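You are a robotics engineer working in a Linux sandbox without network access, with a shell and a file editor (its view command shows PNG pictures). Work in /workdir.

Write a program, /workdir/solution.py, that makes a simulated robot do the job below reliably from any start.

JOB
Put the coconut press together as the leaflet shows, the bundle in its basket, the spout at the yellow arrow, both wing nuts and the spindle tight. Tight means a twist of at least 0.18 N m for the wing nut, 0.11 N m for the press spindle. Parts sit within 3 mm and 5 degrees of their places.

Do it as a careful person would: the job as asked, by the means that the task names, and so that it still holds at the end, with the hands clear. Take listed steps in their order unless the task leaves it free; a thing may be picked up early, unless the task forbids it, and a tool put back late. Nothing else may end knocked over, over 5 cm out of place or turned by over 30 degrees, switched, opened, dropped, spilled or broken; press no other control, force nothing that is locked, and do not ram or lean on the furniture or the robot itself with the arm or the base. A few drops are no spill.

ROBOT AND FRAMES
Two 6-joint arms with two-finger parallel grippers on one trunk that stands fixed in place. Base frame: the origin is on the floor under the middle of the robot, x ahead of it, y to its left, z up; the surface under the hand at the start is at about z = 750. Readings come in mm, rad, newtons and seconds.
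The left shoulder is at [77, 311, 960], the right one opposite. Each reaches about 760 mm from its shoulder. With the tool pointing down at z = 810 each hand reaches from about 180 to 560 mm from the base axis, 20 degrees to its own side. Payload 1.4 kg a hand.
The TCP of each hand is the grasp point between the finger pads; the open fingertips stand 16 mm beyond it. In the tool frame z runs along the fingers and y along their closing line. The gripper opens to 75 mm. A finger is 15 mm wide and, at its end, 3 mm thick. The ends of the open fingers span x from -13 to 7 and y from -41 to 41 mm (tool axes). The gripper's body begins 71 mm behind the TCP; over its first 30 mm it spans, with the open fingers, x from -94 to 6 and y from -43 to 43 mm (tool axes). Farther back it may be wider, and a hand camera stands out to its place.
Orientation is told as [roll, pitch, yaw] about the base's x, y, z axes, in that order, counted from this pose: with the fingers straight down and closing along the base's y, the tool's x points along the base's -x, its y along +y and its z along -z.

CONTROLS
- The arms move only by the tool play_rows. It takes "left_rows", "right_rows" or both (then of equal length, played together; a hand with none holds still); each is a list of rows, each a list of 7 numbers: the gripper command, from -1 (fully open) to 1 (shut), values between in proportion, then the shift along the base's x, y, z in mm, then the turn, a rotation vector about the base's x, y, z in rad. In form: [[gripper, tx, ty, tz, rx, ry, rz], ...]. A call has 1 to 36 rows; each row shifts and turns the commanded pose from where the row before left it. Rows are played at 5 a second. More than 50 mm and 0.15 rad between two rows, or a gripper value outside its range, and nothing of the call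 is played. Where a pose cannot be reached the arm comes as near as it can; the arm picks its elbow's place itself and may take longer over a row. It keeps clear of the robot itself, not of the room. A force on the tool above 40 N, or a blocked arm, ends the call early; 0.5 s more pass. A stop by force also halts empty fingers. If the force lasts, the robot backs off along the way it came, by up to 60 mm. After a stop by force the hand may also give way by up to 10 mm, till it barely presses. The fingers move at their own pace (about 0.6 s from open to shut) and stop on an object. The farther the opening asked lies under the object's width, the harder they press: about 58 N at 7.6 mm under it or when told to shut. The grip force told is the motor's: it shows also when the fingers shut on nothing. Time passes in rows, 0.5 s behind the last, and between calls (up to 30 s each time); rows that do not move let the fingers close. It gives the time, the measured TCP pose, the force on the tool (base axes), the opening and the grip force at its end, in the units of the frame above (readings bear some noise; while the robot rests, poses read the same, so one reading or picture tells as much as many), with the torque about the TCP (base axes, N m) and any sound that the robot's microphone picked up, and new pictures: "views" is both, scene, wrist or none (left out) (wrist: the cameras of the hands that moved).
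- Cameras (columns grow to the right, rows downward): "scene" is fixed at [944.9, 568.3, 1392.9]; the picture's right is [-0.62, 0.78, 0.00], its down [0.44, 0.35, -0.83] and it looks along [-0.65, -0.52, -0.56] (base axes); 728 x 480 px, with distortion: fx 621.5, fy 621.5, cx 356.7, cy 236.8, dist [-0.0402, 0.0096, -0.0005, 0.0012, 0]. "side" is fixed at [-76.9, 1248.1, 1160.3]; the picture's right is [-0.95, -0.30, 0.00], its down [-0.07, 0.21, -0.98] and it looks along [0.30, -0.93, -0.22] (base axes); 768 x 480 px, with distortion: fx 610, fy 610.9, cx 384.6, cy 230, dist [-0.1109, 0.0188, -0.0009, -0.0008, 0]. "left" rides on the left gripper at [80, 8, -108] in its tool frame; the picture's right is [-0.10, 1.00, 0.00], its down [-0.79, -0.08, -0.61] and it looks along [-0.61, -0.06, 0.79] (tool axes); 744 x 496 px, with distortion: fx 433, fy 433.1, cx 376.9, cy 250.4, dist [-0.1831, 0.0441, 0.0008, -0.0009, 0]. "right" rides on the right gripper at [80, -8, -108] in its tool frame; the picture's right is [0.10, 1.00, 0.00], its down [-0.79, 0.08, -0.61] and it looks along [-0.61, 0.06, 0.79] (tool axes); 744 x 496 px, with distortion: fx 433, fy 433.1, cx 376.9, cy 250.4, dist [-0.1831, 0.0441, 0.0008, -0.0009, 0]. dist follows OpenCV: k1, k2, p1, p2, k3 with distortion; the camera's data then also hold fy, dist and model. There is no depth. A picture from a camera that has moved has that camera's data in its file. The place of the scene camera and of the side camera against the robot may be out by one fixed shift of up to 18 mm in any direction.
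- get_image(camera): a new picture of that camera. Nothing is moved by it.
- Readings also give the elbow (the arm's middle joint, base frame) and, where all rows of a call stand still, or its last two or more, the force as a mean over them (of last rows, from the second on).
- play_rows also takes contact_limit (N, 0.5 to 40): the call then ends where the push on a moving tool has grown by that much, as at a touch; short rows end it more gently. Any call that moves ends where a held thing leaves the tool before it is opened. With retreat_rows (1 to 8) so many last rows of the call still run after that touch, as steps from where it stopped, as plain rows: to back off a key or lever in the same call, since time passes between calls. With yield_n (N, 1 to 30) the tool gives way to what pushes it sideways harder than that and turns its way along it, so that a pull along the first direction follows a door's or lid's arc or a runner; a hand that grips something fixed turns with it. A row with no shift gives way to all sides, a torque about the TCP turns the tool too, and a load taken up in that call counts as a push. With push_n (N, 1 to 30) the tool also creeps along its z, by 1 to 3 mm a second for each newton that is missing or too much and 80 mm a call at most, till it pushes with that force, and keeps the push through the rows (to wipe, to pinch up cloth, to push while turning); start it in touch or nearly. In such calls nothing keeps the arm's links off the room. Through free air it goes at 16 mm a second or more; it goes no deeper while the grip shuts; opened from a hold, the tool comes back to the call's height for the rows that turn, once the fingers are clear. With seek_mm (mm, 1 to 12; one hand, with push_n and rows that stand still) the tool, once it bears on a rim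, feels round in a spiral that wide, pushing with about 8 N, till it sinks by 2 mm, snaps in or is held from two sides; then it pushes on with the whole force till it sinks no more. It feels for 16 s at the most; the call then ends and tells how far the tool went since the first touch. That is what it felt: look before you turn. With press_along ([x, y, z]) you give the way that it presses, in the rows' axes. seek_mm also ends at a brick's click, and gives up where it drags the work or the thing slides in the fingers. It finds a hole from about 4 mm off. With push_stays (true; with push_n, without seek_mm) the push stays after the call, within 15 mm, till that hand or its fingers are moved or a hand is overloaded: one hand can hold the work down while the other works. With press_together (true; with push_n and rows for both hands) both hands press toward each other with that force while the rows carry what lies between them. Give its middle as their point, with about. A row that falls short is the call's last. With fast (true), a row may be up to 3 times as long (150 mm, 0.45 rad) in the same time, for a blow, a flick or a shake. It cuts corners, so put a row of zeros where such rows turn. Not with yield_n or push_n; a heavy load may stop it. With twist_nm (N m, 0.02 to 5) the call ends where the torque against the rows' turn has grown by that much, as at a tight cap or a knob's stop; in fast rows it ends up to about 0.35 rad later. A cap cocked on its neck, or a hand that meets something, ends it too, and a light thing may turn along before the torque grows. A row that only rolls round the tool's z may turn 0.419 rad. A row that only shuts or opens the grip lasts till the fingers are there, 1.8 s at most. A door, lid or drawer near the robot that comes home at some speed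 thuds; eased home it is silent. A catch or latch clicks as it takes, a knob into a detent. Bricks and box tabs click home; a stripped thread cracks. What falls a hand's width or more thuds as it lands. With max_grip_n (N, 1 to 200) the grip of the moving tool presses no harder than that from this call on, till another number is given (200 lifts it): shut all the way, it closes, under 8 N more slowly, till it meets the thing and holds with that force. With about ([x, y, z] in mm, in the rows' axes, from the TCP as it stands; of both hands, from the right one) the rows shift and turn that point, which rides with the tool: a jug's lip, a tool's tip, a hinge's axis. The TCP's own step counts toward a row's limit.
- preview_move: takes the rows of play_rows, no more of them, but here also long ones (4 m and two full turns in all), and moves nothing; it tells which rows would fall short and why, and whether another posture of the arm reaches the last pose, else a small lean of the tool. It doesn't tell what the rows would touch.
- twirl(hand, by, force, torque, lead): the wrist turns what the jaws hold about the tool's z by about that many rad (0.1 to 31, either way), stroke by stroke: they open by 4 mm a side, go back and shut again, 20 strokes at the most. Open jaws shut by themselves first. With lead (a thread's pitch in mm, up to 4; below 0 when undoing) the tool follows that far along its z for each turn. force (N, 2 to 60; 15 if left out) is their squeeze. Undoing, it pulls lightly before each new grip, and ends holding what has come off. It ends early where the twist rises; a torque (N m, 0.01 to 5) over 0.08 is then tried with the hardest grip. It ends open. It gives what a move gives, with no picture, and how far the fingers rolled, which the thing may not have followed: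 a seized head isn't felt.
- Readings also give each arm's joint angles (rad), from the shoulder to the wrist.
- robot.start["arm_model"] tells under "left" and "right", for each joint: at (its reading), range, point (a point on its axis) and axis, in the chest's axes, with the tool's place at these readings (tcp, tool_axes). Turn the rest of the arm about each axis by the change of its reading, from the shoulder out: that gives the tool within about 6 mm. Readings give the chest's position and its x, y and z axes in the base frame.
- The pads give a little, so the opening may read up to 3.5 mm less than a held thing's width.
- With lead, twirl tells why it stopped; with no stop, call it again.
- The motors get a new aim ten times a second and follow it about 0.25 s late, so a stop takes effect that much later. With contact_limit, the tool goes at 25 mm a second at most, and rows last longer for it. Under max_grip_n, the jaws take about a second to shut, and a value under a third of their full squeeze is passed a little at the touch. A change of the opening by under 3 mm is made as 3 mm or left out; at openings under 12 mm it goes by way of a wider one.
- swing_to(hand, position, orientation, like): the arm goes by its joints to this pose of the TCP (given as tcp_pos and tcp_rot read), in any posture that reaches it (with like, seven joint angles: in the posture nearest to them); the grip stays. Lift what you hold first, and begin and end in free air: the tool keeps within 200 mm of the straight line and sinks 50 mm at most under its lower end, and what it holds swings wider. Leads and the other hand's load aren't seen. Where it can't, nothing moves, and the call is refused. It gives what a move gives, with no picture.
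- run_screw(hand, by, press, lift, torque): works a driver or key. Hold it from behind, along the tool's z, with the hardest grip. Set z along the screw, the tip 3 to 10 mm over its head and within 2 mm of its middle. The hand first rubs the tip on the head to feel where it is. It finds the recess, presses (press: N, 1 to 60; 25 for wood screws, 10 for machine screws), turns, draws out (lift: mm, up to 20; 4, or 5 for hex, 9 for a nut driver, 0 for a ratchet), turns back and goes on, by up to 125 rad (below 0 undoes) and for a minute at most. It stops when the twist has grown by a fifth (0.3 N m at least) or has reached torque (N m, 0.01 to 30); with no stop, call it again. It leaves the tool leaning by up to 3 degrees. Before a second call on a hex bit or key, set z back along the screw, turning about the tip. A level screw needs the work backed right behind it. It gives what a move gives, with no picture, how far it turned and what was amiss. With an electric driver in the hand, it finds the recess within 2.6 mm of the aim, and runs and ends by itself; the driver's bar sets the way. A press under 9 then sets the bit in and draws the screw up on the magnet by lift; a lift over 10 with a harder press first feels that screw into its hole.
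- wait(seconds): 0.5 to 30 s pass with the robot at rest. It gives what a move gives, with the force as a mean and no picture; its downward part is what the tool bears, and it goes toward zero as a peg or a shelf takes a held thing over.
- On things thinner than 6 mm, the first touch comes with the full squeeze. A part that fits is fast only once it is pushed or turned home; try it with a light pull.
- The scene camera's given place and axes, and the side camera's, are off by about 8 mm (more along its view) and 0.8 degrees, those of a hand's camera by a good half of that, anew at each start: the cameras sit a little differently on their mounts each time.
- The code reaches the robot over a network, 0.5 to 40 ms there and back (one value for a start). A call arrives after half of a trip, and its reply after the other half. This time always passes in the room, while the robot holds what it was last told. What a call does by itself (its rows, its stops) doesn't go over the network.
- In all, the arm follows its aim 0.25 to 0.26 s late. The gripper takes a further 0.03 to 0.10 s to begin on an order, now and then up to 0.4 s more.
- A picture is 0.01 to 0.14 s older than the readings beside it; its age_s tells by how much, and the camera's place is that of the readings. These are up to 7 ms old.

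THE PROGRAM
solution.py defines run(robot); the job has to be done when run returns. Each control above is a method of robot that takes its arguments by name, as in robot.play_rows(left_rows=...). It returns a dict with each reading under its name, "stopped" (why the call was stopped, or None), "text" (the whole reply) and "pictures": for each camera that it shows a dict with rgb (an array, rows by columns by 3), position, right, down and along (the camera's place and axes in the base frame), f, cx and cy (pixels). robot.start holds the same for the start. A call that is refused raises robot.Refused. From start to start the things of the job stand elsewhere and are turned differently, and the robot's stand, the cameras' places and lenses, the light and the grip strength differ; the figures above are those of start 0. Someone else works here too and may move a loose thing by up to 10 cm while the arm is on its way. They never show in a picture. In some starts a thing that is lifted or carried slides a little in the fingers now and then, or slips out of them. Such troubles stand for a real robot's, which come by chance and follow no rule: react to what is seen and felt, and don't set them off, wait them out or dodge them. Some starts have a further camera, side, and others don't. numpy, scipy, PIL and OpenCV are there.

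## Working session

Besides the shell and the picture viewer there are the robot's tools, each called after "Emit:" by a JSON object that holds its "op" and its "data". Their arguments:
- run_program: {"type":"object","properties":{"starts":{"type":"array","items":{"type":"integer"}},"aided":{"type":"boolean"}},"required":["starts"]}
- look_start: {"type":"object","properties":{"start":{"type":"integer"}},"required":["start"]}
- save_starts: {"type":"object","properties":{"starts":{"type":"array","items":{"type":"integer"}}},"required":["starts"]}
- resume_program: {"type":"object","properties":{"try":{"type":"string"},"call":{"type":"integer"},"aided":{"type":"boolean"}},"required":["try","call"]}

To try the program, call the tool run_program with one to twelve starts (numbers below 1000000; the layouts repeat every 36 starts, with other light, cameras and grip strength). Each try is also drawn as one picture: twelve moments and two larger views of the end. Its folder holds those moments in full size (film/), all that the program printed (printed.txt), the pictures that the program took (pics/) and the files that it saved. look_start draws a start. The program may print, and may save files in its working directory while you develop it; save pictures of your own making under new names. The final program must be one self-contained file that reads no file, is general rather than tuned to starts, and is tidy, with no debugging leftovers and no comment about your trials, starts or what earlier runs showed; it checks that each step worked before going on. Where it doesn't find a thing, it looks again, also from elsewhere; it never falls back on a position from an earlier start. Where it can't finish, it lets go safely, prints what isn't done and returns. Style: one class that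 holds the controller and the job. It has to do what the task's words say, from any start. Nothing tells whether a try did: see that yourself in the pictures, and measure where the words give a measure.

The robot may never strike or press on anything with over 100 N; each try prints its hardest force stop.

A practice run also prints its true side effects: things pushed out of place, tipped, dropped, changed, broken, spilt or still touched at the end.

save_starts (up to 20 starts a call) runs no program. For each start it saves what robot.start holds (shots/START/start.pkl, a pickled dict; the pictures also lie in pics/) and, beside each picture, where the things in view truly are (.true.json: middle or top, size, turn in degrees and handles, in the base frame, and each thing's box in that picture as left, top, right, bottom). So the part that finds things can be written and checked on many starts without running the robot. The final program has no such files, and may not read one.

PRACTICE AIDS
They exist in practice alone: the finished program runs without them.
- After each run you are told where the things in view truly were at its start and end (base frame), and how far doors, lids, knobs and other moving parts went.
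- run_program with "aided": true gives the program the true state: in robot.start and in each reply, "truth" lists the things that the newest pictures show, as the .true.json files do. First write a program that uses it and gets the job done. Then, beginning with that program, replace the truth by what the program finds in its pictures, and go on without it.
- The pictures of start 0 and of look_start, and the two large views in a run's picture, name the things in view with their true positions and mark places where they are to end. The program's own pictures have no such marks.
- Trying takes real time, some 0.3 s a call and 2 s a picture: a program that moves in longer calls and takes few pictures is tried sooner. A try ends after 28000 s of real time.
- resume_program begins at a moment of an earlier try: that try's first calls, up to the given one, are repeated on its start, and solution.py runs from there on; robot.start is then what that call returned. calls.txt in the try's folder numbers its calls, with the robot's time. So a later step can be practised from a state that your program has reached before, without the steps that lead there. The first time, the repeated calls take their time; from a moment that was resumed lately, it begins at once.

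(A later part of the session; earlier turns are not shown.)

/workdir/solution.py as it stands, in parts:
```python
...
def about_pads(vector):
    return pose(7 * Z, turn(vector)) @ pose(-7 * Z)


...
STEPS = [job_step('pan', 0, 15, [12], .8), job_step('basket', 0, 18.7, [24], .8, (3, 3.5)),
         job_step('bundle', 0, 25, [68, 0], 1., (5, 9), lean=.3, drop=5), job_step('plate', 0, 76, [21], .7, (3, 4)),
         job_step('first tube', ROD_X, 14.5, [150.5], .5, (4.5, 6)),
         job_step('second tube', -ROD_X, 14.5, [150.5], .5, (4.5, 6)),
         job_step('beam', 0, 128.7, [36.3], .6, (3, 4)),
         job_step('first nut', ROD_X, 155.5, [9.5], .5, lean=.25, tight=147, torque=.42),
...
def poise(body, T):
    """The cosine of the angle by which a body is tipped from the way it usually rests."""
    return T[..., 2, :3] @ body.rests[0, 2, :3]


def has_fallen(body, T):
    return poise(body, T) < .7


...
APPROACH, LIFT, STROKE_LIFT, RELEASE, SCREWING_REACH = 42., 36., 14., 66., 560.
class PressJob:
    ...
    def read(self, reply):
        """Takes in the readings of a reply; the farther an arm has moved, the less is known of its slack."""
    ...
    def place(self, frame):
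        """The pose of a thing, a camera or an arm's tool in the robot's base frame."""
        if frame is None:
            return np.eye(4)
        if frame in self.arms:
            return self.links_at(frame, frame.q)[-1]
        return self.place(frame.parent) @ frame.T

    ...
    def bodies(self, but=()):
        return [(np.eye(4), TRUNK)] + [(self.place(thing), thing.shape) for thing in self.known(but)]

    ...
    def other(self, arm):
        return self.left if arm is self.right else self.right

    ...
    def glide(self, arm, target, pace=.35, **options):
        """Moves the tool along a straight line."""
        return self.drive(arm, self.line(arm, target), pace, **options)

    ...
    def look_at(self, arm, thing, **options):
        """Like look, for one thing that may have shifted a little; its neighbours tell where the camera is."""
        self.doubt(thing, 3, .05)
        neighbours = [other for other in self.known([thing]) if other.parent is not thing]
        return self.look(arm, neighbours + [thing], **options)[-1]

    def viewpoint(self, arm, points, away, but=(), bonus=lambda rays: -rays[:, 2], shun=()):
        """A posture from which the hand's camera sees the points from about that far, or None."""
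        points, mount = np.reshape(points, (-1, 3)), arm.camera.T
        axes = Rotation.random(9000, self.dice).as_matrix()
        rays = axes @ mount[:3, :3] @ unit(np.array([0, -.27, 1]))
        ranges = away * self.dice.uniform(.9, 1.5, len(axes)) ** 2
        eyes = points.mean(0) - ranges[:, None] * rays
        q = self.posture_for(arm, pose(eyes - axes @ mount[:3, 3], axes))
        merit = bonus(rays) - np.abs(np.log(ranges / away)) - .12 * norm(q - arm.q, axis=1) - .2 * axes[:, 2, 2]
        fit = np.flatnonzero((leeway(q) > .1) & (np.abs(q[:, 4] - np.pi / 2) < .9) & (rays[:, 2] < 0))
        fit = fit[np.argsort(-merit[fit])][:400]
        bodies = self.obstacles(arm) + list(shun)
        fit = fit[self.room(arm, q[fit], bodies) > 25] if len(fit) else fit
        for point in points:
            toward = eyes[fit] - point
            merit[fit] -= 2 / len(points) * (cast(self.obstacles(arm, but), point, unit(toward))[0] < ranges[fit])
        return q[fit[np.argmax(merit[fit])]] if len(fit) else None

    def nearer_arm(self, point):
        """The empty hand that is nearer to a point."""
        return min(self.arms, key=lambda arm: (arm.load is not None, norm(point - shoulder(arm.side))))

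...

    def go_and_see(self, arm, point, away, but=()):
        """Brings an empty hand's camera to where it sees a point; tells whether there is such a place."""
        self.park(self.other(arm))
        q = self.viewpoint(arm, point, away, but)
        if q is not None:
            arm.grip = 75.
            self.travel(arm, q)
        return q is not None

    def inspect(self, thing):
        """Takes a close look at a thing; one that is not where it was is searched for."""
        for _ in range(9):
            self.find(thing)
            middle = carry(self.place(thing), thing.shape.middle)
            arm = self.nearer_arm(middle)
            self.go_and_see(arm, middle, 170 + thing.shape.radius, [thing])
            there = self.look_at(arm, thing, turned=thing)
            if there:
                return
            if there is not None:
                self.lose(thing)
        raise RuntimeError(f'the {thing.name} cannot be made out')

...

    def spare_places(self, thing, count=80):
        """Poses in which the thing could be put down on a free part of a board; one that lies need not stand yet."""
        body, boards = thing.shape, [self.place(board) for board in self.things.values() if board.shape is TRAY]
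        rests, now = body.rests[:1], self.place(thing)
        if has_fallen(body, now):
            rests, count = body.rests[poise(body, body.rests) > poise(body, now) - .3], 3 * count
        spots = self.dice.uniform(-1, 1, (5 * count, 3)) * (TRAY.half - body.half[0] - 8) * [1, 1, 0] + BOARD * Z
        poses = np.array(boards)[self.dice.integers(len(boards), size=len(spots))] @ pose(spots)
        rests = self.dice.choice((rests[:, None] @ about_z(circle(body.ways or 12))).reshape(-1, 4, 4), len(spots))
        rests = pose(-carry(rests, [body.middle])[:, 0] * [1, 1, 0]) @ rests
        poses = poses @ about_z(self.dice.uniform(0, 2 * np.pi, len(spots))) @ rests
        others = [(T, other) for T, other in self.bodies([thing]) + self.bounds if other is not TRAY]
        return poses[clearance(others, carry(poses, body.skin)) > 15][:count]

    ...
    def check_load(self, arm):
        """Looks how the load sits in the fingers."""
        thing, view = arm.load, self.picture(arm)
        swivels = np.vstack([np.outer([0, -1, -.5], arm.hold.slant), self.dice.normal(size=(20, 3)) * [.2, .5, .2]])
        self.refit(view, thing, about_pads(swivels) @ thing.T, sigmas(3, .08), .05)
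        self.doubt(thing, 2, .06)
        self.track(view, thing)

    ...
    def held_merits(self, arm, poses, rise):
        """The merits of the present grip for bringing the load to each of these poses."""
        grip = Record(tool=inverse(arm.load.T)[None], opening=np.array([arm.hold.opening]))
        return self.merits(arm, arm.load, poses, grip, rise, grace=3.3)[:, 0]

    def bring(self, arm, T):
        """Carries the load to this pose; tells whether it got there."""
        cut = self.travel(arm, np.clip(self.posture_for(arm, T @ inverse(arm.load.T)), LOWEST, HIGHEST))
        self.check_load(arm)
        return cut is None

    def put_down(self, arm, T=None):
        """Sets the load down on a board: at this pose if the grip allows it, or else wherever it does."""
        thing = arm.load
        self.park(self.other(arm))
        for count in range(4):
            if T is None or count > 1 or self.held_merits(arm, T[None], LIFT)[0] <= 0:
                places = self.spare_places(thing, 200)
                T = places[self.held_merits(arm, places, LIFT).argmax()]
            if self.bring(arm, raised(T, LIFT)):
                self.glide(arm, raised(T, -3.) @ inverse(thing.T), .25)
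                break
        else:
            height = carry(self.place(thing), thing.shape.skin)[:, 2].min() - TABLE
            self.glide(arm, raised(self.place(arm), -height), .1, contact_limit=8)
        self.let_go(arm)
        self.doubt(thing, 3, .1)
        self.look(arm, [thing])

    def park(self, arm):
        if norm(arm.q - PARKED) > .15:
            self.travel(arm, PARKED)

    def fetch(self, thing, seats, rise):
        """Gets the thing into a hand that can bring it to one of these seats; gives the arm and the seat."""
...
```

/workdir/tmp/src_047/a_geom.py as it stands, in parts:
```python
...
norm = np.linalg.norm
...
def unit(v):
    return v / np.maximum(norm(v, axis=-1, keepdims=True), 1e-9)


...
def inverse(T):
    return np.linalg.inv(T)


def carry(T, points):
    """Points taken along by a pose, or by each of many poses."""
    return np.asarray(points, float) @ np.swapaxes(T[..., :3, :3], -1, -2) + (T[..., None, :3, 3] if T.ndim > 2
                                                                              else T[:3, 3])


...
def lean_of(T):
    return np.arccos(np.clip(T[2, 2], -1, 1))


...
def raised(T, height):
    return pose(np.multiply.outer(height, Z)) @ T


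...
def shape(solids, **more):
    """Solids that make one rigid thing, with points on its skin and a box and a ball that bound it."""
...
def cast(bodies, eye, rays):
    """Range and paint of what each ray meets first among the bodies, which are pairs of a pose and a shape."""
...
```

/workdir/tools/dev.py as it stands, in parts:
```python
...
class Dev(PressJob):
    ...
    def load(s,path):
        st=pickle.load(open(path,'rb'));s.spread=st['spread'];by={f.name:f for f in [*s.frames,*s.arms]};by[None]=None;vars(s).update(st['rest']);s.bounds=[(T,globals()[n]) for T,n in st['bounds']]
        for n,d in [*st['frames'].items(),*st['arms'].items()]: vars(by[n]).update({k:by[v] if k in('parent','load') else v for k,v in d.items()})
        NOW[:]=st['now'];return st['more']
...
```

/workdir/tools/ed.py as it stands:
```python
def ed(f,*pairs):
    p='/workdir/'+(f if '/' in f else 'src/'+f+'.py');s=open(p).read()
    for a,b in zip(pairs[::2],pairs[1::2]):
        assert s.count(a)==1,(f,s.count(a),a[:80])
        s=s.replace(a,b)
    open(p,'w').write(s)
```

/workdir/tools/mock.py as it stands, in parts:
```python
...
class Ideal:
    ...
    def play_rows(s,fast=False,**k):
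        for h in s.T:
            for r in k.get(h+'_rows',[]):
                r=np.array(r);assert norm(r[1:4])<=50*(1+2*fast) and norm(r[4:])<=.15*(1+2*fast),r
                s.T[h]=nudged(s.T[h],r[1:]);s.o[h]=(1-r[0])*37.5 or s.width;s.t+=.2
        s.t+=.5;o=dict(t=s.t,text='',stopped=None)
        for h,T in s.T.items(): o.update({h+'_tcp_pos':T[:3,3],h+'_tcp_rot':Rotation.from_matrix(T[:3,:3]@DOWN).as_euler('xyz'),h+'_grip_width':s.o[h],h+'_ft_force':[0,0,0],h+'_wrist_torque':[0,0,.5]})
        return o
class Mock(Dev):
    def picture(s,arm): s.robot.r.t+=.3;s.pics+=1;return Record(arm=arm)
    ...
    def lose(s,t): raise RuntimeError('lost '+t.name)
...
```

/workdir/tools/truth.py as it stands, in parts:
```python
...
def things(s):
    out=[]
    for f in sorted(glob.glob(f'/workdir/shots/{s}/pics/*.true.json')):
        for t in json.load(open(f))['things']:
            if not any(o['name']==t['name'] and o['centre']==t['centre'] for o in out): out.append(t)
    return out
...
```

View /workdir/tmp/s175_c.png

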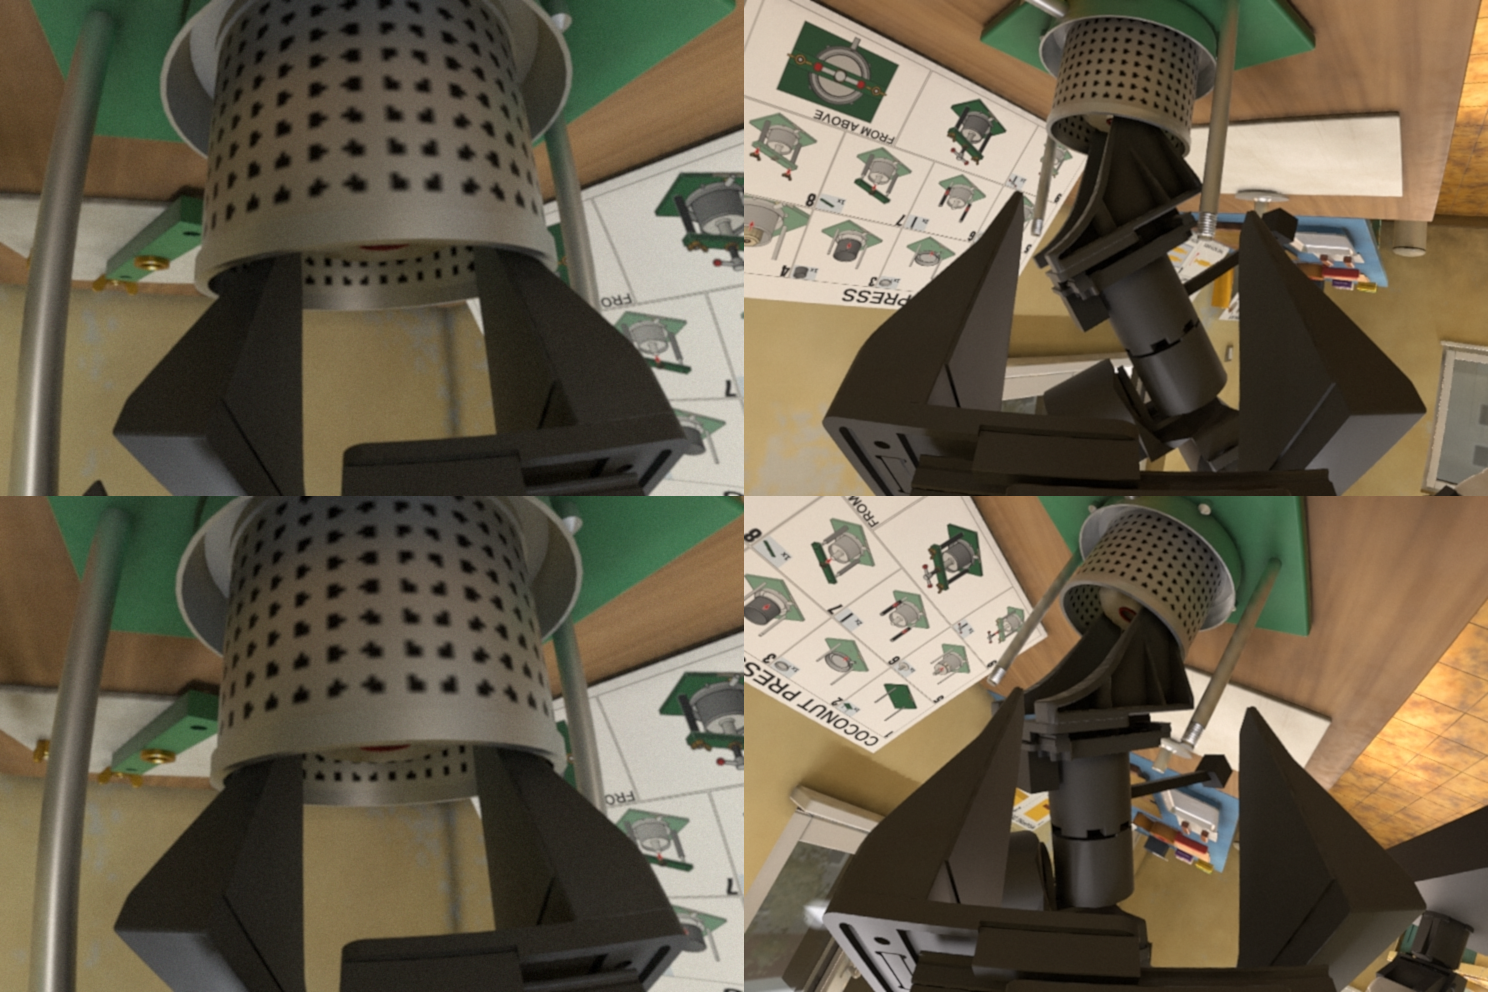

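```bash
cd /workdir/tools; grep -n -A16 "^def cast" ../src/a_geom.py; PYTHONPATH=. python3 - <<'E'
from ed import ed
ed('h_look',
'''    def viewpoint(self, arm, points, away, but=(), bonus=lambda rays: -rays[:, 2], shun=()):''',
'''    def viewpoint(self, arm, points, away, but, bonus, shun=()):''',
'''    def go_and_see(self, arm, point, away, but=()):
        """Brings an empty hand's camera to where it sees a point; tells whether there is such a place."""
        self.park(self.other(arm))
        q = self.viewpoint(arm, point, away, but)
''','''    def go_and_see(self, arm, point, away, but=(), slant=0.):
        """Brings an empty hand's camera to where it sees a point, at about this angle from straight above.

        Tells whether there is such a place."""
        self.park(self.other(arm))
        q = self.viewpoint(arm, point, away, but, lambda rays: -(1 + 2 * slant) * np.abs(rays[:, 2] + np.cos(slant)))
''',
'''        """Takes a close look at a thing; one that is not where it was is searched for."""
        for _ in range(9):
''','''        """Takes a close look at a thing, aslant if it does not show from above; one that is gone is searched for."""
        slant = 0.
        for _ in range(9):
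''',
'''170 + thing.shape.radius, [thing])
            there = self.look_at(arm, thing, turned=thing)
            if there:
                return
            if there is not None:
                self.lose(thing)
''','''170 + thing.shape.radius, [thing], slant)
            there = self.look_at(arm, thing, turned=thing)
            if there:
                return
            if there is not None:
                self.lose(thing)
            slant = self.dice.uniform(.4, .8)
''')
ed('i_grasp',
'''    def spare_places(self, thing, count=80):''','''    def spare_places(self, thing, count=80, rests=None):''',
'''        rests, now = body.rests[:1], self.place(thing)
        if has_fallen(body, now):
            rests, count = body.rests[poise(body, body.rests) > poise(body, now) - .3], 3 * count
''','''        if rests is None:
            rests, now = body.rests[:1], self.place(thing)
            if has_fallen(body, now):
                rests, count = body.rests[poise(body, body.rests) > poise(body, now) - .3], 3 * count
''',
'''        """Looks how the load sits in the fingers."""
        thing, view = arm.load, self.picture(arm)
''','''        """Looks how the load sits in the fingers, unless something else hides it."""
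        thing, eye = arm.load, self.place(arm.camera)[:3, 3]
        sight = carry(self.place(thing), thing.shape.middle) - eye
        if cast(self.bodies([thing]), eye, unit(sight)[None])[0][0] < norm(sight) - 15:
            return
        view = self.picture(arm)
''',
'''    def put_down(self, arm, T=None):''','''    def place_for_load(self, arm):
        """Where the grip allows the load to be put down, or None; if need be lying, or leaning as it is held."""
        body, T = arm.load.shape, self.place(arm.load)
        lowest = min(carry(T, body.skin)[:, 2].min(), self.place(arm)[2, 3] - 22)
        for rests in (None, body.rests, raised(T, -lowest)[None]):
            places = self.spare_places(arm.load, 200, rests)
            merits = self.held_merits(arm, places, LIFT)
            if merits.any():
                return places[merits.argmax()]
        return None

    def put_down(self, arm, T=None):''',
'''                places = self.spare_places(thing, 200)
                T = places[self.held_merits(arm, places, LIFT).argmax()]
            if self.bring(arm, raised(T, LIFT)):''','''                T = self.place_for_load(arm)
            if T is not None and self.bring(arm, raised(T, LIFT)):''')
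E
python3 build.py; awk 'length>120' ../solution.py; ls ../tmp/belief* | head -40 | tr '\n' ' '
cat > t4.py <<'E'
from mock import *
s=31
r=Ideal(s);j=J[0]=Mock(Spy(r));j.load(sorted(glob.glob('/workdir/runs/0[23]*_start*/cp_bundle.pkl'))[-1]);j.notes='';j.strokes=[];j.pics=0
for a in j.arms: r.T[a.name]=a.told;a.aim=a.q.copy();a.grip=75.
j.read(r.play_rows())
t=j.things['first tube'];m=carry(j.place(t),t.shape.middle);a=j.nearer_arm(m)
for sl in (0,0,.4,.6,.8,.5):
    j.go_and_see(a,m,170+t.shape.radius,[t],sl);d=m-j.place(a.camera)[:3,3];print('slant asked %.2f got %.2f range %.0f'%(sl,np.arccos(-unit(d)[2]),norm(d)))
st=STEPS[2];j.step=st;t=j.things['bundle'];arm,seat=j.fetch(t,raised(st.seats,st.drop),82);goal=j.place(j.base)@seat;j.bring(arm,raised(goal,82))
for h in (82,68,40,0):
    j.glide(arm,raised(goal,h)@inverse(t.T));eye=j.place(arm.camera)[:3,3];sight=carry(j.place(t),t.shape.middle)-eye
    print('height',h,'hidden',cast(j.bodies([t]),eye,unit(sight)[None])[0][0]<norm(sight)-15)
j.glide(arm,raised(goal,82)@inverse(t.T));T0=t.T.copy()
for sw in np.arange(-1.5,1.6,.25):
    t.T=about_pads(np.array([0,sw,0]))@T0
    old=j.held_merits(arm,j.spare_places(t,200),LIFT).max();P=j.place_for_load(arm)
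    print('swivel %.2f old merit %.2f'%(sw,old),'new',None if P is None else 'lean %.0f merit %.2f'%(57.3*lean_of(P),j.held_merits(arm,P[None],LIFT)[0]))
T=j.place(t);P=j.spare_places(t,200,raised(T,-min(carry(T,t.shape.skin)[:,2].min(),j.place(arm)[2,3]-22))[None]);print('as held',j.held_merits(arm,P,LIFT).max(),carry(P,t.shape.skin)[...,2].min(1)[:4],'empty',j.held_merits(arm,P[:0],LIFT).any())
E
python3 t4.py
```

```text
221:def cast(bodies, eye, rays):
222-    """Range and paint of what each ray meets first among the bodies, which are pairs of a pose and a shape."""
223-    ranges, paints = np.full(len(rays), np.inf), np.full(len(rays), '', 'U8')
224-    for T, body in bodies:
225-        toward = carry(T, body.middle) - eye
226-        rows = np.flatnonzero(toward @ toward - (rays @ toward) ** 2 < body.radius ** 2)
227-        if len(rows):
228-            local_eye, local_rays = carry(inverse(T), eye), rays[rows] @ T[:3, :3]
229-            for solid in body.solids:
230-                t = first_hit(solid, local_eye, local_rays)
231-                nearer = t < ranges[rows]
232-                ranges[rows[nearer]], paints[rows[nearer]] = t[nearer], solid.paint
233-    return ranges, paints
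234-
235-
236-def clearance(bodies, points, radii=0., most=30.):
237-    """For each set of balls (the last axis but one of points), the room between them and the bodies."""
1945 lines
../tmp/belief0.pkl ../tmp/belief1.pkl ../tmp/belief10.pkl ../tmp/belief11.pkl ../tmp/belief12.pkl ../tmp/belief13.pkl ../tmp/belief14.pkl ../tmp/belief15.pkl ../tmp/belief16.pkl ../tmp/belief17.pkl ../tmp/belief18.pkl ../tmp/belief19.pkl ../tmp/belief2.pkl ../tmp/belief20.pkl ../tmp/belief21.pkl ../tmp/belief22.pkl ../tmp/belief23.pkl ../tmp/belief24.pkl ../tmp/belief25.pkl ../tmp/belief26.pkl ../tmp/belief27.pkl ../tmp/belief28.pkl ../tmp/belief29.pkl ../tmp/belief3.pkl ../tmp/belief30.pkl ../tmp/belief31.pkl ../tmp/belief32.pkl ../tmp/belief33.pkl ../tmp/belief34.pkl ../tmp/belief35.pkl ../tmp/belief37.pkl ../tmp/belief4.pkl ../tmp/belief5.pkl ../tmp/belief6.pkl ../tmp/belief62.pkl ../tmp/belief68.pkl ../tmp/belief7.pkl ../tmp/belief8.pkl ../tmp/belief9.pkl slant asked 0.00 got 0.44 range 223
slant asked 0.00 got 0.17 range 258
slant asked 0.40 got 0.43 range 246
slant asked 0.60 got 0.45 range 237
slant asked 0.80 got 0.78 range 231
slant asked 0.50 got 0.54 range 238
height 82 hidden False
height 68 hidden False
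height 40 hidden False
height 0 hidden True
swivel -1.50 old merit 0.93 new lean 90 merit 0.93
swivel -1.25 old merit 0.80 new lean 0 merit 0.80
swivel -1.00 old merit 0.90 new lean 0 merit 0.90
swivel -0.75 old merit 0.97 new lean 0 merit 0.97
swivel -0.50 old merit 1.00 new lean 0 merit 1.00
swivel -0.25 old merit 0.99 new lean 0 merit 0.99
swivel 0.00 old merit 0.95 new lean 0 merit 0.95
swivel 0.25 old merit 0.87 new lean 0 merit 0.87
swivel 0.50 old merit 0.75 new lean 0 merit 0.75
swivel 0.75 old merit 0.00 new lean 90 merit 0.72
swivel 1.00 old merit 0.00 new lean 90 merit 0.99
swivel 1.25 old merit 0.00 new lean 90 merit 1.00
swivel 1.50 old merit 0.96 new lean 90 merit 0.96
as held 0.9461386336733901 [757.98 758.   758.01 758.15] empty False
```

```bash
cd /workdir; ls; ls tools src; wc -l solution.py; cd tools; cat build.py
```

```text
pics
runs
shots
solution.py
src
start0
tmp
tools
src:
a_geom.py
b_edges.py
c_hand.py
d_parts.py
e_search.py
f_belief.py
g_move.py
h_look.py
i_grasp.py
j_fit.py
k_screw.py
l_job.py

tools:
G.pkl
V.pkl
V5.pkl
aid.py
ba.pkl
ba.py
basefit.py
bc.py
bc2.py
bc3.py
build.py
bund.py
bv.py
col.py
col2.py
crop
crops.py
dec.py
dev.py
drop.py
e1.py
e10.py
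e11.py
e12.py
e13.py
e2.py
e3.py
e4.py
e5.py
e6.py
e7.py
e8.py
e9.py
ed.py
env.py
fing.py
fs.py
fs2.py
full.py
kin.py
kinfit.py
lg
lib0.py
mock.py
models.py
mont.py
mount.pkl
mt.py
pm.py
reach.py
rep.py
replay.py
rp.py
rp2.py
rp3.py
rp4.py
rp5.py
rs
rt.py
sc
si
slips
stands.py
surv.py
sv.py
t.py
t2.py
t3.py
t4.py
tint.py
truth.py
vw
1945 solution.py
import glob,sys
s=''.join(open(f).read() for f in sorted(glob.glob('/workdir/src/[a-z]_*.py')))
for f in sys.argv[1:]: s+='\n'+open('/workdir/tools/'+f+'.py').read()
open('/workdir/solution.py','w').write(s);compile(s,'solution.py','exec');print(s.count('\n'),'lines')
```

```bash
cd /workdir; cp solution.py tmp/before_rebuild.py; cd tools; python3 build.py; cd ..; cmp solution.py tmp/before_rebuild.py && echo same; grep -n "truth\|open(\|pickle\|log(" solution.py | head; diff tmp/solution_047.py solution.py; ls runs | tail -3
```

```text
1945 lines
same
298:    r, g, b = np.moveaxis(np.log(rgb + 8), -1, 0)
1293:        merit = bonus(rays) - np.abs(np.log(ranges / away)) - .12 * norm(q - arm.q, axis=1) - .2 * axes[:, 2, 2]
1285c1285
<     def viewpoint(self, arm, points, away, but=(), bonus=lambda rays: -rays[:, 2], shun=()):
---
>     def viewpoint(self, arm, points, away, but, bonus, shun=()):
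1430,1431c1430,1433
<     def go_and_see(self, arm, point, away, but=()):
<         """Brings an empty hand's camera to where it sees a point; tells whether there is such a place."""
---
>     def go_and_see(self, arm, point, away, but=(), slant=0.):
>         """Brings an empty hand's camera to where it sees a point, at about this angle from straight above.
> 
>         Tells whether there is such a place."""
1433c1435
<         q = self.viewpoint(arm, point, away, but)
---
>         q = self.viewpoint(arm, point, away, but, lambda rays: -(1 + 2 * slant) * np.abs(rays[:, 2] + np.cos(slant)))
1440c1442,1443
<         """Takes a close look at a thing; one that is not where it was is searched for."""
---
>         """Takes a close look at a thing, aslant if it does not show from above; one that is gone is searched for."""
>         slant = 0.
1445c1448
<             self.go_and_see(arm, middle, 170 + thing.shape.radius, [thing])
---
>             self.go_and_see(arm, middle, 170 + thing.shape.radius, [thing], slant)
1450a1454
>             slant = self.dice.uniform(.4, .8)
1470c1474
<     def spare_places(self, thing, count=80):
---
>     def spare_places(self, thing, count=80, rests=None):
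1473,1475c1477,1480
<         rests, now = body.rests[:1], self.place(thing)
<         if has_fallen(body, now):
<             rests, count = body.rests[poise(body, body.rests) > poise(body, now) - .3], 3 * count
---
>         if rests is None:
>             rests, now = body.rests[:1], self.place(thing)
>             if has_fallen(body, now):
>                 rests, count = body.rests[poise(body, body.rests) > poise(body, now) - .3], 3 * count
1558,1559c1563,1568
<         """Looks how the load sits in the fingers."""
<         thing, view = arm.load, self.picture(arm)
---
>         """Looks how the load sits in the fingers, unless something else hides it."""
>         thing, eye = arm.load, self.place(arm.camera)[:3, 3]
>         sight = carry(self.place(thing), thing.shape.middle) - eye
>         if cast(self.bodies([thing]), eye, unit(sight)[None])[0][0] < norm(sight) - 15:
>             return
>         view = self.picture(arm)
1588a1598,1608
>     def place_for_load(self, arm):
>         """Where the grip allows the load to be put down, or None; if need be lying, or leaning as it is held."""
>         body, T = arm.load.shape, self.place(arm.load)
>         lowest = min(carry(T, body.skin)[:, 2].min(), self.place(arm)[2, 3] - 22)
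>         for rests in (None, body.rests, raised(T, -lowest)[None]):
>             places = self.spare_places(arm.load, 200, rests)
>             merits = self.held_merits(arm, places, LIFT)
>             if merits.any():
>                 return places[merits.argmax()]
>         return None
> 
1595,1597c1615,1616
<                 places = self.spare_places(thing, 200)
<                 T = places[self.held_merits(arm, places, LIFT).argmax()]
<             if self.bring(arm, raised(T, LIFT)):
---
>                 T = self.place_for_load(arm)
>             if T is not None and self.bring(arm, raised(T, LIFT)):
047_start177
047_start178
048_start175
```

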